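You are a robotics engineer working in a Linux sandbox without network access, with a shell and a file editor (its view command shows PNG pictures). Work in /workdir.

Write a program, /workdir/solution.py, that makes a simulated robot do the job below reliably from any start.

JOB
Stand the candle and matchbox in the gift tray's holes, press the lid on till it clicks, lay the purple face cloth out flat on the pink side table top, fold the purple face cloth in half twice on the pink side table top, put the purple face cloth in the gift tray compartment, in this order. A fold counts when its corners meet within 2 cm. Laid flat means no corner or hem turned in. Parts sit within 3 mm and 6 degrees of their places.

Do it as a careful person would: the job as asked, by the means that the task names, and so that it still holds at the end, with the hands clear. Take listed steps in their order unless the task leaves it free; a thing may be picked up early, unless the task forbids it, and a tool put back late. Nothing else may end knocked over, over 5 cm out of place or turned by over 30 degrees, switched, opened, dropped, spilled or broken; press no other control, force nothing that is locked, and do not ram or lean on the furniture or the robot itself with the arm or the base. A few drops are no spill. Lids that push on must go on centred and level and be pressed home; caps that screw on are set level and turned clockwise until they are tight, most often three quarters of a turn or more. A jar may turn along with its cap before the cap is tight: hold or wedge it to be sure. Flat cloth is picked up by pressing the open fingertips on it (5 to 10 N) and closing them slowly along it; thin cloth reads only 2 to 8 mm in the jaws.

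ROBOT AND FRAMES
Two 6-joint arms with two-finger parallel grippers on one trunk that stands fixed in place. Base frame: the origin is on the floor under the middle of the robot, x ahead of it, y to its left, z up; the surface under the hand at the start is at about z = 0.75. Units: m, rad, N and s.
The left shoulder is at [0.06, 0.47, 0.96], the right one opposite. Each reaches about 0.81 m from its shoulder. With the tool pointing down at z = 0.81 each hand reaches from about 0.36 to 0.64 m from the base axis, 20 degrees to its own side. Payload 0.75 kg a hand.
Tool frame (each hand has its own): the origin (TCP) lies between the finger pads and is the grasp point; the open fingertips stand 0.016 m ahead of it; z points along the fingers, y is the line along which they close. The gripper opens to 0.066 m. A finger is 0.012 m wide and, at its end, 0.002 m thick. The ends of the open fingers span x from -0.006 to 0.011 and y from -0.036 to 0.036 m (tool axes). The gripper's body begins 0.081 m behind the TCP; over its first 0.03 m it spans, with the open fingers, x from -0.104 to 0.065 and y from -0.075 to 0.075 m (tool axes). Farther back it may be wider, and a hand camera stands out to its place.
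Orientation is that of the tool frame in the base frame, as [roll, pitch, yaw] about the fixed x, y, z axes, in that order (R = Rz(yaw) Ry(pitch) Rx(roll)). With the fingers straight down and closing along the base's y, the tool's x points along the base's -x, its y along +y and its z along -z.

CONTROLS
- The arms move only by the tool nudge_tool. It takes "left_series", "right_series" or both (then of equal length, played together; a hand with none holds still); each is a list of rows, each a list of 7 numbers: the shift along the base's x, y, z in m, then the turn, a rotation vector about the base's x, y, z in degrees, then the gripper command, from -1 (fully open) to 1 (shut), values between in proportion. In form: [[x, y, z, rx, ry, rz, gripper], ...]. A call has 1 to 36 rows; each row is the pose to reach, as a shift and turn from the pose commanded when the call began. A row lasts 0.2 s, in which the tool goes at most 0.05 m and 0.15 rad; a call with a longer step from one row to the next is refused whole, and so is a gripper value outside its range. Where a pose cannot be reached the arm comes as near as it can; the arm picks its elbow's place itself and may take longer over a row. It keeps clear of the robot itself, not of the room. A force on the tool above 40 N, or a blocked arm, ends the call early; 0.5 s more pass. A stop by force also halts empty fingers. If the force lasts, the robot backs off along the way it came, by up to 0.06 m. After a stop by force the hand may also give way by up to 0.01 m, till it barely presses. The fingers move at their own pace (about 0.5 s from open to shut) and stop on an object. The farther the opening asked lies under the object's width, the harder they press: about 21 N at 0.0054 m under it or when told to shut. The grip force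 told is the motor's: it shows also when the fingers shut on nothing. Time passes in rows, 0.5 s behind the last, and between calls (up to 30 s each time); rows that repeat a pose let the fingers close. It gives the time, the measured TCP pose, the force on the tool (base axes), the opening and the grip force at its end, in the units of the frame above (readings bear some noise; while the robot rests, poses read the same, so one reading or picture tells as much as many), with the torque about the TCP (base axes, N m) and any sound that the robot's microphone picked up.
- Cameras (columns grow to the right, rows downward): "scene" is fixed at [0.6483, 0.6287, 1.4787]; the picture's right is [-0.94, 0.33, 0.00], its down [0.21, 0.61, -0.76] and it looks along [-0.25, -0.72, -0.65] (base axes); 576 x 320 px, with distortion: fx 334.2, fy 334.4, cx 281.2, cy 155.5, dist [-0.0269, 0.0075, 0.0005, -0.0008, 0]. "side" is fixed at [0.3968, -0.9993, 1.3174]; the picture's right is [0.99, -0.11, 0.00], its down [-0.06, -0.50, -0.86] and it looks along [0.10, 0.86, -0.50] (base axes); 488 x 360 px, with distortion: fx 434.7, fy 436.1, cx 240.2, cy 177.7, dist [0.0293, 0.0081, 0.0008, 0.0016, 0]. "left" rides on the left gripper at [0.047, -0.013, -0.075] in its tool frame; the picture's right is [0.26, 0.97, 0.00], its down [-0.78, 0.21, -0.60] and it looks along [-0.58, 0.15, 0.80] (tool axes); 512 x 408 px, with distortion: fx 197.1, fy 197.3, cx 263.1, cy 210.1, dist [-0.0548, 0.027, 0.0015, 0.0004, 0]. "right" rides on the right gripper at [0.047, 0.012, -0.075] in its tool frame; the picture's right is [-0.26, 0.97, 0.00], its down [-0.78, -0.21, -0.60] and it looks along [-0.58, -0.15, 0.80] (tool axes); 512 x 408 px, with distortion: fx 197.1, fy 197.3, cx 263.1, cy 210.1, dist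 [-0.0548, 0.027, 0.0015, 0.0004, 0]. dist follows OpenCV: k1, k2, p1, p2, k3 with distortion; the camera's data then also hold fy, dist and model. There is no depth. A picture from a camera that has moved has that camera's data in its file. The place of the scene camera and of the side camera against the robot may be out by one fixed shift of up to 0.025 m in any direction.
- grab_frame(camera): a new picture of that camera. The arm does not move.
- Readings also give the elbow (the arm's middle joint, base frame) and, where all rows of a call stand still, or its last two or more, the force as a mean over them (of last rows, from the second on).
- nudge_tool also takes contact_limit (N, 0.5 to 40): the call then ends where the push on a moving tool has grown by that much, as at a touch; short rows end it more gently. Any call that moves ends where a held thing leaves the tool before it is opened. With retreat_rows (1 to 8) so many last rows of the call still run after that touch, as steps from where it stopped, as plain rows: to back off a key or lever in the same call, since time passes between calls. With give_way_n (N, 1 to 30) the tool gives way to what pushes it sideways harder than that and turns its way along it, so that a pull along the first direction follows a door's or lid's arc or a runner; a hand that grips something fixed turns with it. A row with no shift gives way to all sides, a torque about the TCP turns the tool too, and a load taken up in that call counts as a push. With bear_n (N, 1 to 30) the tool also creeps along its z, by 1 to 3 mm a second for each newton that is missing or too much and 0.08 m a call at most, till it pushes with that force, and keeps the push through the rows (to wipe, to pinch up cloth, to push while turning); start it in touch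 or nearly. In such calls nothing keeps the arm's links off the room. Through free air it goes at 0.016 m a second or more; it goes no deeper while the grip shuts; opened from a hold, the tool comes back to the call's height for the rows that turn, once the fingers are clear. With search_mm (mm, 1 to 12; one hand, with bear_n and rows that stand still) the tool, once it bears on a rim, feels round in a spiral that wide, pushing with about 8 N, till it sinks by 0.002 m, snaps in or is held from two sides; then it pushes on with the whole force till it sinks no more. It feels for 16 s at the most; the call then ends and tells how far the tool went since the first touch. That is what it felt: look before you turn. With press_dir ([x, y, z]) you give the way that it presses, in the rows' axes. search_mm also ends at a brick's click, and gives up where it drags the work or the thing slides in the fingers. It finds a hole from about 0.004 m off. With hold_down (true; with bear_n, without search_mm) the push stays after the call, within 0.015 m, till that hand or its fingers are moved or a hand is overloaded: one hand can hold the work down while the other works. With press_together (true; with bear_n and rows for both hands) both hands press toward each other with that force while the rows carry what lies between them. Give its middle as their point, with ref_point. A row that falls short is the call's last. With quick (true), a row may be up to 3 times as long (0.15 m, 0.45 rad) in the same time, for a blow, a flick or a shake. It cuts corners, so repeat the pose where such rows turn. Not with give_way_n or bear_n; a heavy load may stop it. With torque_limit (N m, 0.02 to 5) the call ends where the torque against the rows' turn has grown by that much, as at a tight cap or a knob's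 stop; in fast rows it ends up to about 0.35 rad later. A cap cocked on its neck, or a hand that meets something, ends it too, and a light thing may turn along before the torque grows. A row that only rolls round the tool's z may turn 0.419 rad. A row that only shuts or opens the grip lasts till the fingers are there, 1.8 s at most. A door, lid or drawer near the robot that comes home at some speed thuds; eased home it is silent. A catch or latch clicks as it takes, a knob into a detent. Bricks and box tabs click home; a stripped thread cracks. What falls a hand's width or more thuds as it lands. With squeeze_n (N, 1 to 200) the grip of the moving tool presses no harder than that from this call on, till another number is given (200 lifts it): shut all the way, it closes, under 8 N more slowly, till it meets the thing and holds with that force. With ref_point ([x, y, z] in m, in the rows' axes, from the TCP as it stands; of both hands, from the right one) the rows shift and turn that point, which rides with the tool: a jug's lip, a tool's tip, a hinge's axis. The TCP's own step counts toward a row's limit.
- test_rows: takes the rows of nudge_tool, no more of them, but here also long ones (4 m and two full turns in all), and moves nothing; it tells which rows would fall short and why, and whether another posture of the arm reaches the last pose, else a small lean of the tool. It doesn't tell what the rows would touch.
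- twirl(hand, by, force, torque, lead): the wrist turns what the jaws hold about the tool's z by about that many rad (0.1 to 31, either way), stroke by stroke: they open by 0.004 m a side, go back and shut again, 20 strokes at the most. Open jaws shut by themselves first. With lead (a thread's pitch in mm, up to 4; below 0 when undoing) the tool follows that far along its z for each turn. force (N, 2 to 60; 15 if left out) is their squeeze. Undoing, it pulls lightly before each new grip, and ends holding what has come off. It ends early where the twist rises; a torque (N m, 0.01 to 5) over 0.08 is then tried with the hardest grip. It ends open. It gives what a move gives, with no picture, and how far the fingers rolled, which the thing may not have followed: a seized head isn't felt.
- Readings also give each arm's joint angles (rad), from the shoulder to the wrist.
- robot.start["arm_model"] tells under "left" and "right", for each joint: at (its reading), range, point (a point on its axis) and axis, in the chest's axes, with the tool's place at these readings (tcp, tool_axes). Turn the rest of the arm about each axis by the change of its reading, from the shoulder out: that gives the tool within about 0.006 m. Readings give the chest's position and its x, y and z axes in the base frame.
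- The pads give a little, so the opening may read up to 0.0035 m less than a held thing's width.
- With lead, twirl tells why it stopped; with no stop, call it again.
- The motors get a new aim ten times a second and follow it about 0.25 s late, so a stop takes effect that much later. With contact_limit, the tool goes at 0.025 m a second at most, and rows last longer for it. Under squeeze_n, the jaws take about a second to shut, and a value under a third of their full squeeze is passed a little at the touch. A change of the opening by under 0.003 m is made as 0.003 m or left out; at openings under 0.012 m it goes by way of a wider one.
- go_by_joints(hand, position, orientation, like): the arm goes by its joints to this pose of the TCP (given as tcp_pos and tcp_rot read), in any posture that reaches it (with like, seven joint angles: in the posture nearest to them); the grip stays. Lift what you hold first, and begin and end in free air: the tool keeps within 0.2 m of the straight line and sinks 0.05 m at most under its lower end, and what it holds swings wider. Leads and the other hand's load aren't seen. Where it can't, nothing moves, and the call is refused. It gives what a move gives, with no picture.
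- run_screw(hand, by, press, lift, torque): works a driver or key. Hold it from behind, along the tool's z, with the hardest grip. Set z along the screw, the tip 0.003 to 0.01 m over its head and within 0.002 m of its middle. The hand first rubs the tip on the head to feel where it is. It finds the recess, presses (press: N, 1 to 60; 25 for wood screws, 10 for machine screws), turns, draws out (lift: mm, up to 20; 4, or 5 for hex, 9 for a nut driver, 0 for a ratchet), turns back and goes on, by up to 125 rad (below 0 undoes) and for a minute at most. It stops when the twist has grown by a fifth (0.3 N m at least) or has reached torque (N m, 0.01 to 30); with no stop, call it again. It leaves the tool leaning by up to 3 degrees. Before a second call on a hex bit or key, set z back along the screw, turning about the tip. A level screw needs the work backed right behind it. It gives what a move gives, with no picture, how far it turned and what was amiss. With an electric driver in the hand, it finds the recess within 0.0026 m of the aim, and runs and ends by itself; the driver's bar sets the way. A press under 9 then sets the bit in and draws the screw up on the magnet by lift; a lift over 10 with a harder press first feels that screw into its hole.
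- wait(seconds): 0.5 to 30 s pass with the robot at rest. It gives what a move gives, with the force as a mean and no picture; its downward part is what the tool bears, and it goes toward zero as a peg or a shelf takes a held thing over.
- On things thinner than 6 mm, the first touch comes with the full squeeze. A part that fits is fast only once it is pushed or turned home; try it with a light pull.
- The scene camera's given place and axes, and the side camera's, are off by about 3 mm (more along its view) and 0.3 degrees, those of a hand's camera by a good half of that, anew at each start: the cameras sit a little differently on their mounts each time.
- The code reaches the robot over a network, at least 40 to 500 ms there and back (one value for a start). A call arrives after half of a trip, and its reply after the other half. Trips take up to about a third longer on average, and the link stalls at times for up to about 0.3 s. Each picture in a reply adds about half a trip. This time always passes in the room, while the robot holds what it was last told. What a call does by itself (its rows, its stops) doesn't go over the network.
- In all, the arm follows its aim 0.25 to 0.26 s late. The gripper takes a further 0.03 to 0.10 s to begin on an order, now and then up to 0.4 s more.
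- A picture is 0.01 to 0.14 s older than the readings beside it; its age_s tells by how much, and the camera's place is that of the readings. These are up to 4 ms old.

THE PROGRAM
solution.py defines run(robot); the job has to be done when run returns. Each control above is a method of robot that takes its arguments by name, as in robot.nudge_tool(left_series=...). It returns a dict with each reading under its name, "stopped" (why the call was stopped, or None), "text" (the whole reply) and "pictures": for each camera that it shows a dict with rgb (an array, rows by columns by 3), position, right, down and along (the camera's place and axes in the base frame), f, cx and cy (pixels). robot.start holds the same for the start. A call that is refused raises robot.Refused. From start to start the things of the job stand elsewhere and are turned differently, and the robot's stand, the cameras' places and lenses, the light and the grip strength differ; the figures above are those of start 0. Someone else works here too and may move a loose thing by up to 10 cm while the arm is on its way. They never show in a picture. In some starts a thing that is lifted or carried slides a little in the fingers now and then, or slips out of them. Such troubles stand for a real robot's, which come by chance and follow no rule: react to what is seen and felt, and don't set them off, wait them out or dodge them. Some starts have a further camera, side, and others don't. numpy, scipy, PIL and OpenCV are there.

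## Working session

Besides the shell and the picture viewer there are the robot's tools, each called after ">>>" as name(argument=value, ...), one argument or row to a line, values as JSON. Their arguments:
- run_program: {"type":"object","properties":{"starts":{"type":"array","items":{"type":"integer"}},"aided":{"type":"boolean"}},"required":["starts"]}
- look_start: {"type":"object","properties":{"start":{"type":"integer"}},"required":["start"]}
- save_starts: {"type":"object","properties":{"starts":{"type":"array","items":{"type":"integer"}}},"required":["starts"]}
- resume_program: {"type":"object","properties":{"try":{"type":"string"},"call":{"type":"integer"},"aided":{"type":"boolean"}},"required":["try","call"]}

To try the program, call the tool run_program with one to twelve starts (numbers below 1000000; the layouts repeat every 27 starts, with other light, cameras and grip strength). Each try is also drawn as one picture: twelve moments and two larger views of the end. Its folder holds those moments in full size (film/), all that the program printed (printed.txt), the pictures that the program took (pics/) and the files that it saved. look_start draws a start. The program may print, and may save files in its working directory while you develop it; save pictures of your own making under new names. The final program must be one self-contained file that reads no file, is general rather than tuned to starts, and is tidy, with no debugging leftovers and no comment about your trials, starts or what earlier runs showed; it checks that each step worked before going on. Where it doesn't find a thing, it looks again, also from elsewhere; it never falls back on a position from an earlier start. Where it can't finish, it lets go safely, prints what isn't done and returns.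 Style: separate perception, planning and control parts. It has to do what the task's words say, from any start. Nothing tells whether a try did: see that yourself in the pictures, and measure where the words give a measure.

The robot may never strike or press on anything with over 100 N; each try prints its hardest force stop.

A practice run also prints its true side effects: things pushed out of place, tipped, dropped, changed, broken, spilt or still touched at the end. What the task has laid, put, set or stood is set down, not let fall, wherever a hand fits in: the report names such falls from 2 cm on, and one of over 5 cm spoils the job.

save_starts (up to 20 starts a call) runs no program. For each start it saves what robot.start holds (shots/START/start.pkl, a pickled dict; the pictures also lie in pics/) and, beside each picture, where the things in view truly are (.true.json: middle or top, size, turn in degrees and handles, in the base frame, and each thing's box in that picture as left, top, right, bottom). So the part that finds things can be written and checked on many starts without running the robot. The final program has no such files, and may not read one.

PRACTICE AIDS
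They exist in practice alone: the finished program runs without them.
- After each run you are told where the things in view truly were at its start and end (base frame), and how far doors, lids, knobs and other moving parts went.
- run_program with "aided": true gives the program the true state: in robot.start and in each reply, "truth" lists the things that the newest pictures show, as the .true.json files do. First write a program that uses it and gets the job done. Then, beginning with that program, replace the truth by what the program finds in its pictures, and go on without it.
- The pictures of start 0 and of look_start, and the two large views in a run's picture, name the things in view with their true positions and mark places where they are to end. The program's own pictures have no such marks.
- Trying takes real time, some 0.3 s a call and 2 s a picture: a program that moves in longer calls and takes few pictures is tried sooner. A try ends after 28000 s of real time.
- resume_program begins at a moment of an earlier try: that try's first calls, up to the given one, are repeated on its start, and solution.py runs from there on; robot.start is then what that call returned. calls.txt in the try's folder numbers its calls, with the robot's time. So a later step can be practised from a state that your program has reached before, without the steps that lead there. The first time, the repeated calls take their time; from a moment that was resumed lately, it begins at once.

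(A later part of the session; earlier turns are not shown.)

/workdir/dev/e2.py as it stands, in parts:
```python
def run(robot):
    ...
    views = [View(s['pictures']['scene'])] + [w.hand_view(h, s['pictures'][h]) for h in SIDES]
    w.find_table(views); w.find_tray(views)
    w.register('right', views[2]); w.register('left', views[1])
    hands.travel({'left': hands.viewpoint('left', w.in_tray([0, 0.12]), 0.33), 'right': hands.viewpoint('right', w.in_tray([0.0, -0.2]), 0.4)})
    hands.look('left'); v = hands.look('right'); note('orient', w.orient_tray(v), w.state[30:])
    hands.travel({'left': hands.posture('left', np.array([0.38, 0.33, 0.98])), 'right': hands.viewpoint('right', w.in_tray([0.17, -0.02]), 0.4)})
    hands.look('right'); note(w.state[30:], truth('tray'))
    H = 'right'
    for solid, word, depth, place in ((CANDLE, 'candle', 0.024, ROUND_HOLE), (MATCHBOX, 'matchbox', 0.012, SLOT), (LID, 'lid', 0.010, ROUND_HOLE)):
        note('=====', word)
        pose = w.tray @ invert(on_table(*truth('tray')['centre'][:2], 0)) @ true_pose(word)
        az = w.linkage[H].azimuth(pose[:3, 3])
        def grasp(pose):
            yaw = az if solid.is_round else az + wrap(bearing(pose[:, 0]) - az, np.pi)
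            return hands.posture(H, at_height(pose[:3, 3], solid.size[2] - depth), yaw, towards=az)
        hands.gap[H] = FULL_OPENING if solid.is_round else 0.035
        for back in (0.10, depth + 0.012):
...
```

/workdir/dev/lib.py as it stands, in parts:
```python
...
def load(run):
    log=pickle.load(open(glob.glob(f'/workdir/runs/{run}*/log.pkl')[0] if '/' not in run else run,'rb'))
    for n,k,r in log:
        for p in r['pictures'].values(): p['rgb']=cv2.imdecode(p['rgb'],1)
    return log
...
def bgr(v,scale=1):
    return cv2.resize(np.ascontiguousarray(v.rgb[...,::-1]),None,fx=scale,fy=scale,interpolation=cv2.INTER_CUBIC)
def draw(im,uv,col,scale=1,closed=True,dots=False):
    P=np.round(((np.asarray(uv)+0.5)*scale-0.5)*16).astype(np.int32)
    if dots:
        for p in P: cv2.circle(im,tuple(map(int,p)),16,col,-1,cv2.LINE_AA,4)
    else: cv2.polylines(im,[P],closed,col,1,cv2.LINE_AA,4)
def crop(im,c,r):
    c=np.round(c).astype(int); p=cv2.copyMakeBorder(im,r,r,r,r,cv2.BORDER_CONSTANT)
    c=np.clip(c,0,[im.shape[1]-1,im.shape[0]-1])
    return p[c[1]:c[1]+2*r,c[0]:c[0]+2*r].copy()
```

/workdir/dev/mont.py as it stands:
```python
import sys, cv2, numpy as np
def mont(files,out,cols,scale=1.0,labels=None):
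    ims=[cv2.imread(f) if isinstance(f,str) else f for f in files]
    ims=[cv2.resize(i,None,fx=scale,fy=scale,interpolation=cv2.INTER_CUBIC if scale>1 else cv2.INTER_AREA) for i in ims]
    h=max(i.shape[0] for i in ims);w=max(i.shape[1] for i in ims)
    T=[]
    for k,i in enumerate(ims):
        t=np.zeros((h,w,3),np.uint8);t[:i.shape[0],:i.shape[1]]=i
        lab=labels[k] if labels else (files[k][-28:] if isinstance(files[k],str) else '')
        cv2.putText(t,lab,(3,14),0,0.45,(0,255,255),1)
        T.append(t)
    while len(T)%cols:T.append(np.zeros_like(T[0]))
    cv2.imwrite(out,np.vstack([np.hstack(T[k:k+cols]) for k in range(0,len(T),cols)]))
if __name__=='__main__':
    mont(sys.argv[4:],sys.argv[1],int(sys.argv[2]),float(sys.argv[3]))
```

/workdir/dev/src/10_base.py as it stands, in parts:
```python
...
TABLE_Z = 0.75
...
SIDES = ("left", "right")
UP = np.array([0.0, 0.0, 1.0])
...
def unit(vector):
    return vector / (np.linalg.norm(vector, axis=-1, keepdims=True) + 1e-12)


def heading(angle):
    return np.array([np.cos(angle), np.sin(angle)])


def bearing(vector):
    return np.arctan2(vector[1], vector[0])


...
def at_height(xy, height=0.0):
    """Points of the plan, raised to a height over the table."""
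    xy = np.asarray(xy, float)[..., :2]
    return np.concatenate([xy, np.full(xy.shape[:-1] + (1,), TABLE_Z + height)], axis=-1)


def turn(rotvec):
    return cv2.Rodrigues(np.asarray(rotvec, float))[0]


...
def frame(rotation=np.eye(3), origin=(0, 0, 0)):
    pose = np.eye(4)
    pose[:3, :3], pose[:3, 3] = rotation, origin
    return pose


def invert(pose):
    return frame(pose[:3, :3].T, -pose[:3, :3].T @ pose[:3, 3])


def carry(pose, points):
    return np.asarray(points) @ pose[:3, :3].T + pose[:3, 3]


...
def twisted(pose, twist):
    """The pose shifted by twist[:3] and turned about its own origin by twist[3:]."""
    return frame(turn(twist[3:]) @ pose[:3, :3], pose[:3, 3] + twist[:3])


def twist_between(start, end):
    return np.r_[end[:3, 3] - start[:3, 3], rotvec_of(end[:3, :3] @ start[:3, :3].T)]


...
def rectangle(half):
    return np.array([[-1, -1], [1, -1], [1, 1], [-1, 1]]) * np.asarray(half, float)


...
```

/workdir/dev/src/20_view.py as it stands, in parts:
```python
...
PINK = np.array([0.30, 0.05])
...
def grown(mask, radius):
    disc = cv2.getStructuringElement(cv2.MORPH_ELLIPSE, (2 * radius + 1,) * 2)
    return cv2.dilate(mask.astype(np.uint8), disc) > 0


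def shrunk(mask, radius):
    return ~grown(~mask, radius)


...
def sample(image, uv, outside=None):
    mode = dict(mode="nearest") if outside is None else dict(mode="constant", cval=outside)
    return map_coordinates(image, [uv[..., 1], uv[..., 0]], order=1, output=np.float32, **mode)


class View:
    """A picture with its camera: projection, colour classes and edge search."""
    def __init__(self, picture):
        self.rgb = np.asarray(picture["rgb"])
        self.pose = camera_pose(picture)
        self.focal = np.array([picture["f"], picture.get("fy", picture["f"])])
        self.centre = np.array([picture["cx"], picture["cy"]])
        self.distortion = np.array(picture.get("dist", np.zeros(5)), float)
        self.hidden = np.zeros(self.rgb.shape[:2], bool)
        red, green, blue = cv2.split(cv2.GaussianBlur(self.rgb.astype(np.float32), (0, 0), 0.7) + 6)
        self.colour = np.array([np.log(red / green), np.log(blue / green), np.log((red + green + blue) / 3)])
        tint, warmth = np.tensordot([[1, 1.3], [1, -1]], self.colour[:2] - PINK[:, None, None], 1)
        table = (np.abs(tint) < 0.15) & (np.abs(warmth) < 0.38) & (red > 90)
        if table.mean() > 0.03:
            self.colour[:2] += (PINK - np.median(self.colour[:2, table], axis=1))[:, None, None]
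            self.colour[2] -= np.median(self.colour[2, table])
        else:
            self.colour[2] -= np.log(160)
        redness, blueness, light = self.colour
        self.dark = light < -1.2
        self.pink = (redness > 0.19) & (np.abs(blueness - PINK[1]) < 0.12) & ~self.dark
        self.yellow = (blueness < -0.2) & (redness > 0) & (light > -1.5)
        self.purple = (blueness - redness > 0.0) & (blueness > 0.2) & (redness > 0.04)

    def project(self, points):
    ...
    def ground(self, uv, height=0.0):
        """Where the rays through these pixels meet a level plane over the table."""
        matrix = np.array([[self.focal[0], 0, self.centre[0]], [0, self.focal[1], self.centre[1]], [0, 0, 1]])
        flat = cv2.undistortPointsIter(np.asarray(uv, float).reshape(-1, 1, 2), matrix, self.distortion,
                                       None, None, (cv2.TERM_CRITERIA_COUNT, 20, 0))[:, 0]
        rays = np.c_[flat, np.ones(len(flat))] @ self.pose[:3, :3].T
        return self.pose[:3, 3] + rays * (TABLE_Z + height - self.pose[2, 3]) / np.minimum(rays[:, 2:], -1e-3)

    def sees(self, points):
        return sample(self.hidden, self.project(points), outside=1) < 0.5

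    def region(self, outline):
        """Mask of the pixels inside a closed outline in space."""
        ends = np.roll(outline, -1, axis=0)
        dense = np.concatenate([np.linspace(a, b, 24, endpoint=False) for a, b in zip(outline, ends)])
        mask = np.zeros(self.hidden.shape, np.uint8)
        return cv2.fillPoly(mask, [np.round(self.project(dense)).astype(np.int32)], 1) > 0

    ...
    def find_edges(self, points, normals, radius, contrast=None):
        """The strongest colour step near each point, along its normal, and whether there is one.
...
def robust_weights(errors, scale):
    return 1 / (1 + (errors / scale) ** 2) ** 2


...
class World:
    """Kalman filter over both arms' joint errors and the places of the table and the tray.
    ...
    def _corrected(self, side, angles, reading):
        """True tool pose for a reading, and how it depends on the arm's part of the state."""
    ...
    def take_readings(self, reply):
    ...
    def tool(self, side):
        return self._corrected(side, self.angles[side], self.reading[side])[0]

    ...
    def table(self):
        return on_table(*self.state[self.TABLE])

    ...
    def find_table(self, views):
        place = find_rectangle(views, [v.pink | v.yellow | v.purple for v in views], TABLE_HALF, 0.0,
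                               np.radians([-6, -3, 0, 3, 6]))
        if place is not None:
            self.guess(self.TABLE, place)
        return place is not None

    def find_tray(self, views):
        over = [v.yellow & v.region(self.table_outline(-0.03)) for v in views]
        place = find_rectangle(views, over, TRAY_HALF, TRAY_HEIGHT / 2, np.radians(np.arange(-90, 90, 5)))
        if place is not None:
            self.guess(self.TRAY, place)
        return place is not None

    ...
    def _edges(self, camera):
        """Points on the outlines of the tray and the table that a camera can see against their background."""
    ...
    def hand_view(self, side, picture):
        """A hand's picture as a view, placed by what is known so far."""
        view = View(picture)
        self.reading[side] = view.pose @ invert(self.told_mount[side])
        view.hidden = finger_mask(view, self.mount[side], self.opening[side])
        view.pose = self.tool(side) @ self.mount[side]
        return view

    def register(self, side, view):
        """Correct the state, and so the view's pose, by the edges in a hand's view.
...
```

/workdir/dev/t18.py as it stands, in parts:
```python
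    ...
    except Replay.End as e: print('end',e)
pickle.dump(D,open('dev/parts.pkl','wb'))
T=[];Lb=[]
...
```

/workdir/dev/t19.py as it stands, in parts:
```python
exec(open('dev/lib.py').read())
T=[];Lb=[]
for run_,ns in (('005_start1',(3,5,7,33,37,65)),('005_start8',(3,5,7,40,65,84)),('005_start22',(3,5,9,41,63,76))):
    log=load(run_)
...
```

View /workdir/dev/m.png

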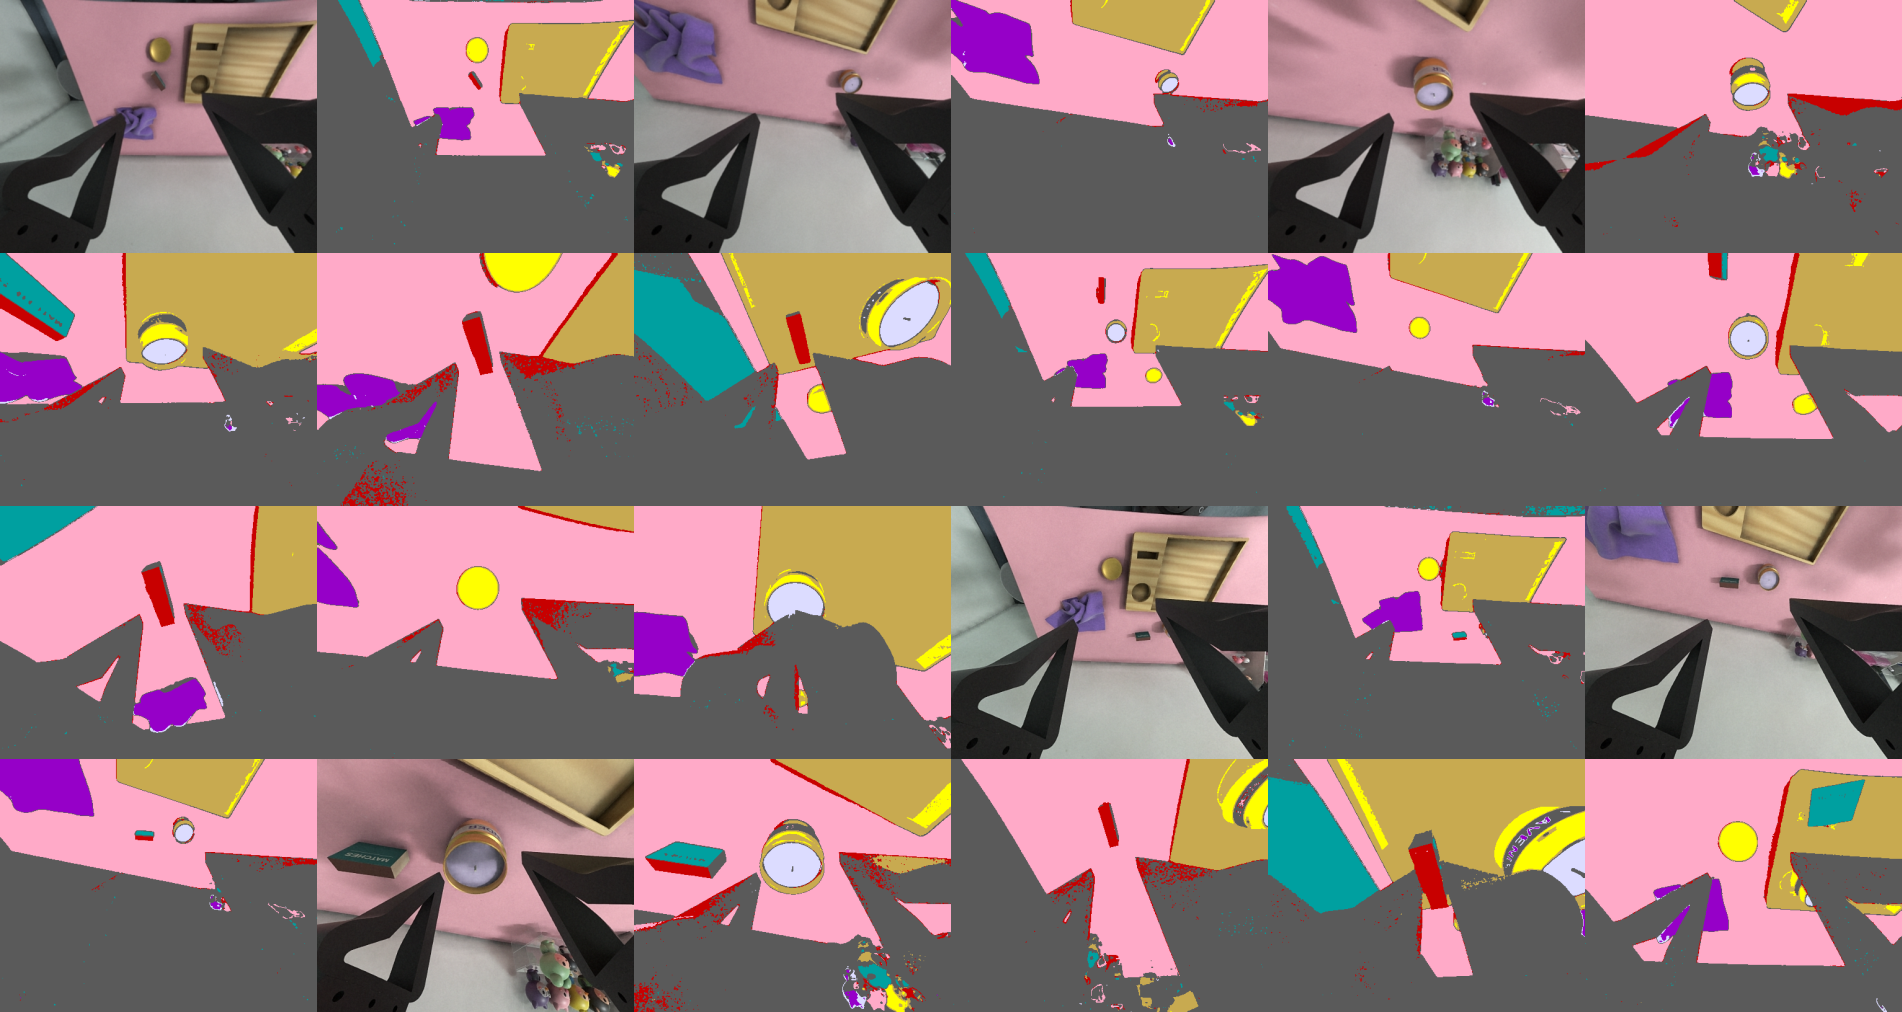

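```bash
cd /workdir; python3 - <<'EOF'
p='dev/src/20_view.py'; s=open(p).read()
s=s.replace('''        self.pink = (redness > 0.19) & (np.abs(blueness - PINK[1]) < 0.12) & ~self.dark
        self.yellow = (blueness < -0.2) & (redness > 0) & (light > -1.5)
''','''        self.pink = (np.hypot(redness - PINK[0], blueness - PINK[1]) < 0.115) & (light > -0.95)
        self.yellow = (blueness < -0.2) & (redness > 0) & (light > -1.5)
        self.gold = (blueness < -0.5) & (redness > 0)
        self.wax = (np.hypot(redness - 0.07, blueness - 0.13) < 0.085) & ~self.dark
        brown = (redness > 0.17) & (np.abs(blueness + 0.1) < 0.12) & (light < -0.6) & ~self.pink
        self.card = brown | (redness < -0.1)
''')
open(p,'w').write(s)
EOF
cat > dev/src/22_parts.py <<'EOF'
class Solid:
    """A convex part about its middle: its shape, the ways that it can rest and its colours."""

    name, size, corners, contrast, is_round = "", None, None, None, True

    def colours(self, view, plain):
        """Masks of the colour that gives the part away, and of all that it may show."""
        raise NotImplementedError

    def hull(self, view, pose):
        """The corners that make up the silhouette, in their order."""
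        corners = carry(pose, self.corners)
        return corners[cv2.convexHull(view.project(corners).astype(np.float32), returnPoints=False)[:, 0]]

    def silhouette(self, view, pose):
        return view.region(self.hull(view, pose))

    def edges(self, view, pose):
        """Points, tangents and outward directions of edges, and which of them lie inside the silhouette."""
        hull = self.hull(view, pose)
        runs = np.roll(hull, -1, axis=0) - hull
        counts = np.maximum(1, np.linalg.norm(runs, axis=1) // 0.002).astype(int)
        shares = np.concatenate([(np.arange(count) + 0.5) / count for count in counts])[:, None]
        hull, runs = np.repeat(hull, counts, axis=0), np.repeat(runs, counts, axis=0)
        points = hull + shares * runs
        return points, unit(runs), unit(points - pose[:3, 3]), np.zeros(len(points), bool)

    def lowest(self, pose):
        return carry(pose, self.corners)[:, 2].min()

    def resting(self, xy, rotation, height=0.0):
        """The pose in which the part, so turned, rests at a height over the table."""
        return frame(rotation, at_height(xy, height - self.lowest(frame(rotation))))


def circle(radius, z):
    return np.c_[radius * heading(np.linspace(0, 2 * np.pi, 72, endpoint=False)).T, np.full(72, z)]


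class Candle(Solid):
    name, size, contrast = "candle", np.array([0.056, 0.056, 0.052]), (0.5, 1.0, 0.0)
    corners = np.r_[circle(0.028, -0.026), circle(0.028, 0.011), circle(0.0265, 0.026)]
    bore, wax_top = 0.0255, 0.018

    def colours(self, view, plain):
        return view.wax, ~plain & ~view.card

    def edges(self, view, pose):
        """The silhouette, and the border of the wax as seen through the tin's mouth."""
        eye, levels = carry(invert(pose), view.pose[:3, 3]), (self.wax_top, self.size[2] / 2)
        rings = []
        for z, other in (levels, levels[::-1]):
            ring = circle(self.bore, z)
            through = eye + (ring - eye) * (other - eye[2]) / (z - eye[2])
            rings.append(ring[(np.hypot(*through[:, :2].T) < self.bore) & (eye[2] > levels[1])])
        ring = np.concatenate(rings)
        outwards = unit(ring * [1, 1, 0]) @ pose[:3, :3].T
        wax = carry(pose, ring), np.cross(pose[:3, 2], outwards), outwards, np.ones(len(ring), bool)
        return [np.concatenate(pair) for pair in zip(super().edges(view, pose), wax)]


class Lid(Solid):
    name, size, contrast = "lid", np.array([0.058, 0.058, 0.016]), (0.0, 1.0, 0.0)
    corners = np.r_[circle(0.0285, -0.008), circle(0.0285, 0.007), circle(0.0275, 0.008)]

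    def colours(self, view, plain):
        return view.gold, view.yellow & ~plain


class Matchbox(Solid):
    name, size, contrast = "matchbox", np.array([0.053, 0.015, 0.037]), (0.5, 0.5, 0.4)
    corners = np.r_[np.c_[rectangle([1, 1]), [-1] * 4], np.c_[rectangle([1, 1]), [1] * 4]] * size / 2
    is_round = False

    def colours(self, view, plain):
        return view.card, ~plain & ~view.gold & ~view.wax


CANDLE, MATCHBOX, LID = Candle(), Matchbox(), Lid()


class Sighting:
    """Evidence for one part in one view."""

    def __init__(self, view, solid, tray):
        self.view, self.solid = view, solid
        plain = view.pink | view.purple | (view.yellow & ~view.gold & tray)
        self.marks, own = solid.colours(view, plain)
        self.votes = np.float32(np.where(own, 1, -1) * ~view.hidden)

    def slide(self, pose, reach):
        """Shift a pose, level, to where its silhouette best covers the part's colours. Also gives a score."""
        view = self.view
        outline = view.project(self.solid.hull(view, pose))
        middle = view.project(pose[:3, 3])
        scale = view.focal[0] / np.linalg.norm(pose[:3, 3] - view.pose[:3, 3])
        band, reach = int(0.003 * scale) + 2, int(reach * scale) + 1
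        low = np.floor(outline.min(axis=0)) - band
        size = np.minimum(outline.max(axis=0) - low, 500).astype(int) + band + 2
        inside = cv2.fillConvexPoly(np.zeros(size[::-1], np.uint8), np.int32(16 * (outline - low)), 1, shift=4) > 0
        kernel = np.float32(np.where(inside, 1, -1) * grown(inside, band))
        patch = cv2.warpAffine(self.votes, np.c_[np.eye(2), reach - low], tuple(map(int, size + 2 * reach)))
        _, score, _, best = cv2.minMaxLoc(cv2.matchTemplate(patch, kernel, cv2.TM_CCORR))
        place = view.ground(middle + best - reach, pose[2, 3] - TABLE_Z)[0]
        return frame(pose[:3, :3], place), score / np.abs(kernel).sum()

    def refine(self, pose, spread, radii=(5, 3, 2)):
        """Move the part's edges onto those of the picture; spread says how far its twist may go.

        Returns the pose and the share of its visible edges that lie on one.
        """
        view, start, prior = self.view, pose, np.diag(1 / np.square(spread))
        for radius in radii:
            edges = self.solid.edges(view, pose)
            points, tangents, outwards, inner = (values[view.sees(edges[0])] for values in edges)
            if len(points) < 12:
                return pose, 0.0
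            normals = view.normals(points, tangents, outwards)
            pixels, found = view.find_edges(points, normals, radius, np.where(inner[:, None], WAX_EDGE, self.solid.contrast))
            found &= np.where(inner, sample(view.wax, pixels - 2 * normals) > 0.5, sample(self.votes, pixels + 2.5 * normals) < 0)
            local = carry(invert(pose), points)
            for _ in range(3):
                points = carry(pose, local)
                errors = np.sum((view.project(points) - pixels) * normals, axis=1)
                slopes = view.slopes(points, normals)
                jacobian = np.c_[slopes, np.cross(points - pose[:3, 3], slopes)]
                weighted = jacobian.T * found * robust_weights(errors, 0.7 * radius) / 1.5 ** 2
                pull = weighted @ errors + prior @ twist_between(start, pose)
                pose = twisted(pose, -np.linalg.solve(weighted @ jacobian + prior, pull))
        self.errors = errors[found]
        return pose, np.mean(found & (np.abs(errors) < 1.2))

EOF
sed -i 's/^FINGER_EDGE = .*/&\nWAX_EDGE = np.array([0.3, -1.0, 0.0])/' dev/src/20_view.py
cat > dev/t20.py <<'EOF'
exec(open('dev/lib.py').read())
from scipy.optimize import minimize
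D=pickle.load(open('dev/parts.pkl','rb'))
S={'candle':CANDLE,'lid':LID,'matchbox':MATCHBOX}
items={k:[] for k in S}
for i,(run_,n,name,pic,cam,hid,pose,p) in enumerate(D):
    if i%6>3 or (name=='lid' and run_=='005_start8' and i%6>0): continue
    v=View(pic); v.pose=cam; v.hidden=hid.copy(); so=S[name]
    if i%6>=2: v.hidden&=~shrunk(so.silhouette(v,p),4)|v.dark
    sg=Sighting(v,so,np.zeros_like(hid))
    q=pose if i%6==3 else so.resting(p[:2,3],turn(UP*bearing(p[:,0])))
    q,sc=sg.slide(q,0.015); q,sc=sg.slide(q,0.005)
    items[name].append((sg,q,sc,i%6))
def fitall(name,free,show=False):
    c=0;T=[]
    for sg,q,sc,k in items[name]:
        p,sh=sg.refine(q,[0.005,0.005,0.003,free,free,0.1 if name=='matchbox' else 1e-4],(6,4,3,2,2))
        c+=np.mean(np.minimum(sg.errors**2,1))
        if show:
            print(name,k,f'score {sc:.2f} share {sh:.2f} rms {np.sqrt(np.mean(np.minimum(sg.errors**2,1))):.2f} d',twist_between(q,p)[:3]*1e3,'tilt',np.degrees(p[:2,2]), 'in cam',np.degrees(np.dot(p[:3,2]-UP,sg.view.pose[:3,1])).round(2))
            im=bgr(sg.view,1.6); draw(im,sg.view.project(sg.solid.edges(sg.view,p)[0]),(0,255,0),1.6,dots=True); T.append(crop(im,1.6*sg.view.project(p[:3,3]),150))
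    return T if show else c/len(items[name])
def setc(x):
    x=np.array(x)/1e3
    CANDLE.corners=np.r_[circle(x[5], -0.026), circle(0.028, x[0]), circle(x[1], 0.026)]; CANDLE.bore=x[2]; CANDLE.wax_top=x[3]
    return fitall('candle',0.005)
if 'opt' in sys.argv:
    x0=np.array([11,26.5,25.5,18,0,28.]); r=minimize(setc,x0,method='Nelder-Mead',options=dict(initial_simplex=np.r_[[x0],x0+np.diag([2,.5,.5,1,1,-.5])],maxfev=150)); print(r.x,r.fun); setc(r.x)
    def setl(x):
        x=np.array(x)/1e3
        LID.corners=np.r_[circle(x[0], -0.008), circle(x[1], x[2])]; return fitall('lid',0.005)
    x0=np.array([28.5,28.3,7.5]); r=minimize(setl,x0,method='Nelder-Mead',options=dict(initial_simplex=np.r_[[x0],x0+np.diag([.5,.5,.5])],maxfev=80)); print(r.x,r.fun); setl(r.x)
T=sum((fitall(n,0.1,True) for n in S),[]); mont(T,'dev/m.png',6,1)
EOF
time python3 dev/t20.py opt
```

```text
[12.69 26.13 24.84 17.82  0.49 27.54] 0.23372601180559105
[28.33 28.84  7.31] 0.12936073986054866
candle 0 score 0.92 share 0.88 rms 0.46 d [-0.7  -0.91  1.2 ] tilt [-0.57 -1.47] in cam -0.5
candle 1 score 0.90 share 0.82 rms 0.46 d [-1.72 -1.21  1.56] tilt [-0.15 -0.82] in cam -0.17
candle 2 score 0.77 share 0.80 rms 0.46 d [-2.89 -2.42  2.24] tilt [ 0.24 -0.57] in cam 0.05
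candle 3 score 0.80 share 0.69 rms 0.42 d [-0.7  -0.83  0.99] tilt [1.86 0.75] in cam 1.0
candle 0 score 0.92 share 0.90 rms 0.42 d [-1.34  1.    3.15] tilt [-0.42 -2.72] in cam -0.42
candle 1 score 0.93 share 0.85 rms 0.45 d [-0.3  -0.02  0.43] tilt [-0.08 -0.94] in cam -0.08
candle 2 score 0.88 share 0.81 rms 0.38 d [-0.62 -0.28  0.56] tilt [0.32 0.47] in cam 0.26
candle 3 score 0.84 share 0.76 rms 0.46 d [-0.84  0.3   3.02] tilt [1.99 0.54] in cam 1.62
candle 0 score 0.83 share 0.92 rms 0.41 d [-4.8  -1.67  8.89] tilt [-1.79 -3.92] in cam -1.97
candle 1 score 0.79 share 0.85 rms 0.41 d [-3.94 -3.28  6.9 ] tilt [-1.39 -2.65] in cam -1.49
candle 2 score 0.83 share 0.79 rms 0.45 d [-0.16  0.25 -0.77] tilt [ 0.09 -1.61] in cam -0.25
candle 3 score 0.88 share 0.80 rms 0.44 d [-0.46 -0.24 -0.22] tilt [ 1.59 -0.84] in cam 0.95
lid 0 score 0.96 share 1.00 rms 0.28 d [ 0.6  -0.27 -4.01] tilt [-0.99  0.94] in cam -0.86
lid 1 score 0.94 share 0.80 rms 0.41 d [-0.49  0.12 -0.76] tilt [-0.07 -0.05] in cam -0.05
lid 2 score 0.87 share 0.86 rms 0.43 d [-1.15  0.07  0.58] tilt [ 1.02 -0.81] in cam 0.83
lid 3 score 0.88 share 0.82 rms 0.48 d [-1.25  0.3   0.71] tilt [ 1.45 -0.32] in cam 1.18
lid 0 score 0.97 share 1.00 rms 0.23 d [ 0.46 -0.18 -3.06] tilt [-0.24  0.82] in cam -0.08
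lid 0 score 0.96 share 1.00 rms 0.25 d [ 0.64 -0.15 -2.18] tilt [-1.34  1.01] in cam -1.13
lid 1 score 0.93 share 0.83 rms 0.36 d [-1.52 -0.02  1.24] tilt [-0.24 -1.04] in cam -0.22
lid 2 score 0.87 share 0.82 rms 0.48 d [-2.44 -0.01  1.94] tilt [-0.27 -0.39] in cam -0.23
lid 3 score 0.87 share 0.81 rms 0.39 d [-1.86 -0.2   1.85] tilt [1.71 0.41] in cam 1.4
matchbox 0 score 0.87 share 0.66 rms 0.27 d [ 1.73  0.49 -0.56] tilt [0.94 0.57] in cam 0.86
matchbox 1 score 0.91 share 0.82 rms 0.28 d [ 1.63  0.67 -1.33] tilt [1.44 0.81] in cam 1.28
matchbox 2 score 0.51 share 0.69 rms 0.27 d [0.48 0.23 0.45] tilt [1.88 2.44] in cam 2.01
matchbox 3 score 0.49 share 0.98 rms 0.20 d [ 0.42 -0.32 -0.22] tilt [1.33 1.27] in cam 1.35
matchbox 0 score 0.90 share 0.80 rms 0.31 d [ 1.35 -0.77 -3.09] tilt [1.41 0.04] in cam 1.03
matchbox 1 score 0.93 share 0.82 rms 0.32 d [ 0.99 -0.7  -2.13] tilt [ 1.67 -0.62] in cam 1.4
matchbox 2 score 0.54 share 0.94 rms 0.31 d [-1.5  -0.45 -0.5 ] tilt [-4.73 -0.41] in cam -3.58
matchbox 3 score 0.55 share 1.00 rms 0.23 d [-0.07 -0.34 -0.1 ] tilt [1.92 0.26] in cam 1.38
matchbox 0 score 0.86 share 0.95 rms 0.19 d [ 0.59  1.42 -3.65] tilt [ 0.99 -1.85] in cam -1.32
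matchbox 1 score 0.91 share 0.89 rms 0.28 d [ 0.25  1.19 -0.15] tilt [-0.58  3.81] in cam 2.84
matchbox 2 score 0.36 share 0.39 rms 0.12 d [-0.03  0.7  -0.07] tilt [-1.9   2.25] in cam 1.53
matchbox 3 score 0.36 share 1.00 rms 0.29 d [ 0.01  0.11 -0.86] tilt [0.48 1.52] in cam 1.25
real	0m51.228s
user	0m50.448s
sys	0m0.363s
```

View /workdir/dev/m.png

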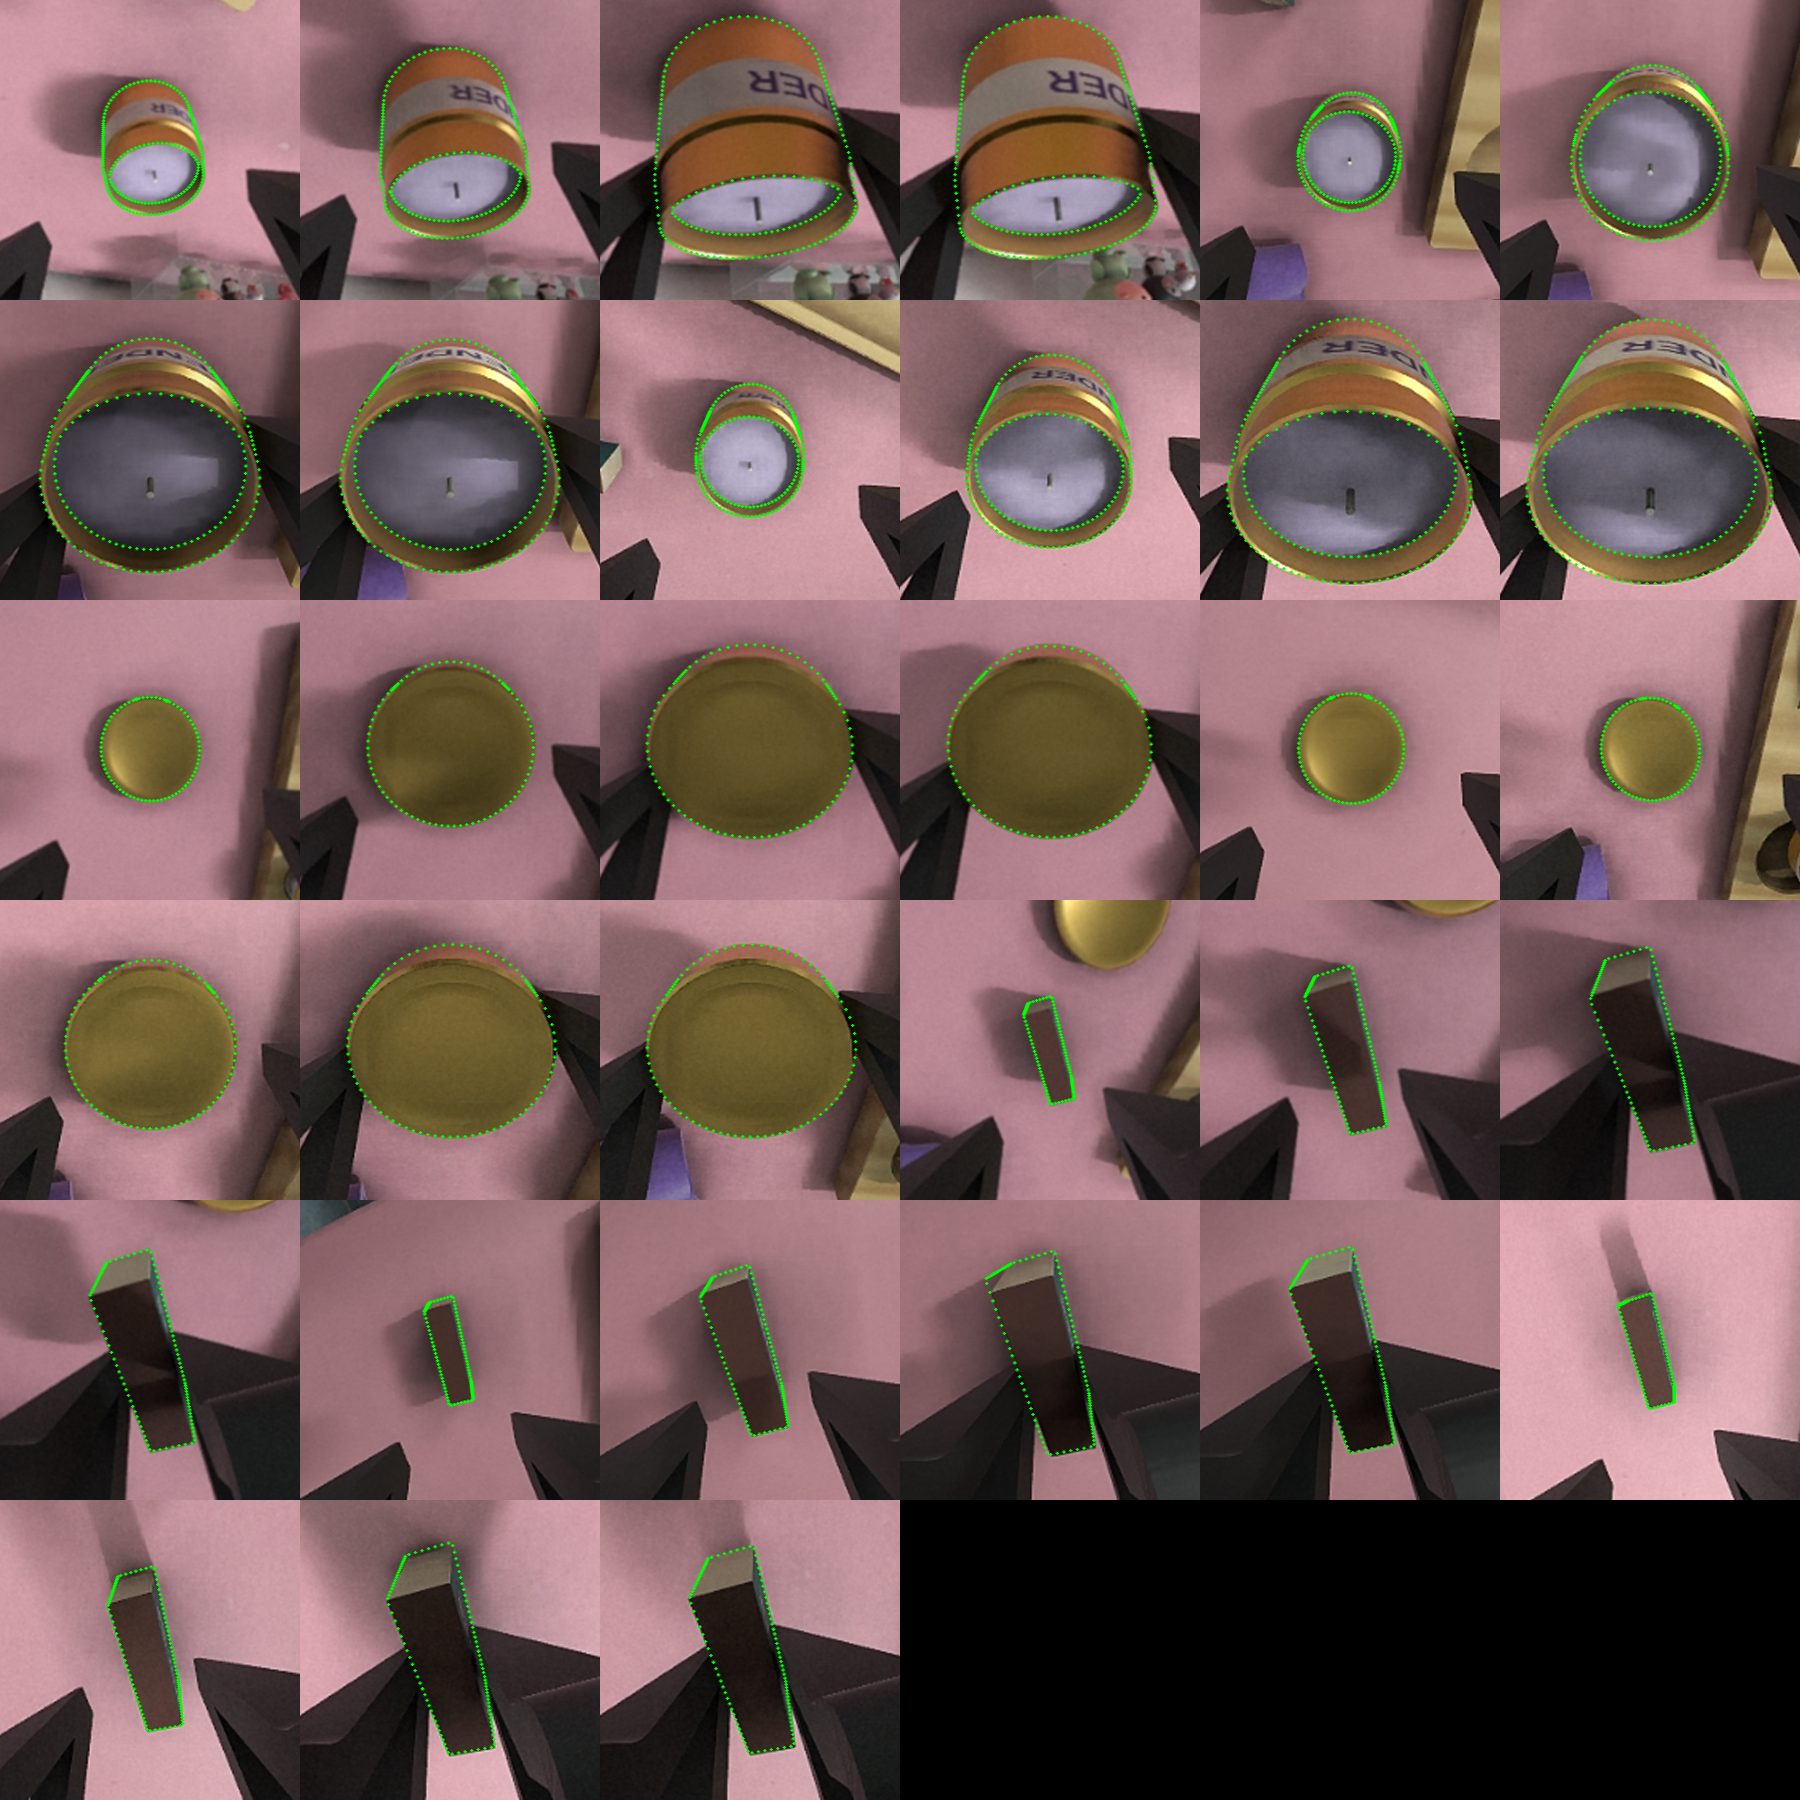

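```bash
cd /workdir; cat > dev/t21.py <<'EOF'
exec(open('dev/lib.py').read())
log=load(sys.argv[1]); s=log[0][2]; ns=[int(a) for a in sys.argv[2:]]
w=World(s); views=[View(s['pictures']['scene'])]+[w.hand_view(h,s['pictures'][h]) for h in SIDES]
w.find_table(views); w.find_tray(views); T=[];Lb=[]
def reg(h,v,n):
    a=w.tool(h); w.register(h,v); b=w.tool(h); e=twist_between(a,b)
    _,J=w._corrected(h,w.angles[h],w.reading[h]); i=w.ARM[h]; sd=np.sqrt(np.diag(J@w.covariance[np.ix_(i,i)]@J.T))
    print(n,h[0],'change',e[:3]*1e3,np.degrees(e[3:]),'sd z',(sd[2]*1e3).round(1),'off',w.state[i][:9]*1e3,'play',w.state[i][9:]*1e3,round(v.tray_match,2))
    if n in ns:
        im=bgr(v); P=w._edges(v.pose)[0]; draw(im,v.project(P[v.sees(P)]),(0,255,0),dots=True); T.append(im); Lb.append(f'{n}{h}')
reg('right',views[2],0); reg('left',views[1],0)
for n,(k,m,r) in enumerate(log[1:max(ns)+1],1):
    if k=='nudge_tool': w.take_readings(r)
    elif k=='grab_frame' and m['camera'] in SIDES:
        h=m['camera']; reg(h,w.hand_view(h,r['pictures'][h]),n)
mont(T,'dev/m.png',4,1,Lb)
EOF
python3 dev/t21.py 005_start22 0 2 3 5 7 9 17 19
```

```text
0 r change [ 0.6   1.33 -3.29] [ 0.75  0.09 -1.83] sd z 2.4 off [ -5.2    4.12   6.45  13.86 -11.48  24.    -0.3   -0.45  -0.02] play [-0.06  0.04  0.06  0.09 -0.07  0.11] 1.0
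0 l change [  7.82 -12.05 -10.81] [-4.39  0.08  1.79] sd z 1.6 off [-15.81   0.63  33.32  43.96 -99.03  19.46  -0.09  -2.3   -0.23] play [-0.19  0.01  0.33  0.28 -0.63  0.09] 0.81
2 l change [1.26 6.44 9.73] [-1.7  1.4  1.2] sd z 0.6 off [ -37.08  -22.2    59.44   78.33 -105.71   23.44    5.87   -2.78   -1.99] play [ 0.24 -0.65  0.14  2.38  0.18 -0.07] 1.0
3 r change [-7.07 10.56  9.29] [ 3.21  0.37 -2.13] sd z 0.9 off [-53.54  -5.83  31.26  45.45 -39.79  25.96   8.65  -1.5   -0.39] play [ 2.68 -2.96 -4.02 10.86  1.86  5.63] 0.96
5 r change [-1.65  5.45  2.9 ] [ 0.47 -0.74 -0.12] sd z 0.5 off [-44.28 -10.95  38.33  43.21 -42.18  39.45  10.22  -0.89   8.26] play [ 2.67 -0.62 -1.84  8.79  0.18  5.2 ] 0.99
7 r change [-0.2   0.81  3.71] [ 0.31 -0.41  0.15] sd z 0.9 off [-44.81 -19.19  47.46  42.85 -44.21  39.2   10.68  -1.12   8.81] play [ 3.21 -1.49 -2.55  8.91 -4.05  2.71] 1.0
9 r change [-0.56  0.04 -0.78] [ 0.    0.17 -0.06] sd z 0.7 off [-44.82 -20.37  47.75  43.34 -43.51  39.79   9.61  -1.     8.81] play [ 3.25 -0.18 -1.61  8.47 -2.14  2.47] 1.0
17 r change [-4.87 -2.12 -7.39] [-0.93  1.22  0.09] sd z 1.0 off [-43.47 -27.59  47.34  40.43 -36.54  42.29   1.87  -0.95   6.82] play [ 2.54  4.41  4.12  4.49  3.97 -0.26] 1.0
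19 r change [-0.58 -0.44 -0.57] [-0.17  0.13  0.04] sd z 1.1 off [-43.3  -28.63  47.81  39.65 -35.45  42.58   1.21  -0.86   6.92] play [ 2.64  3.86  3.64  3.19  3.39 -0.75] 1.0
```

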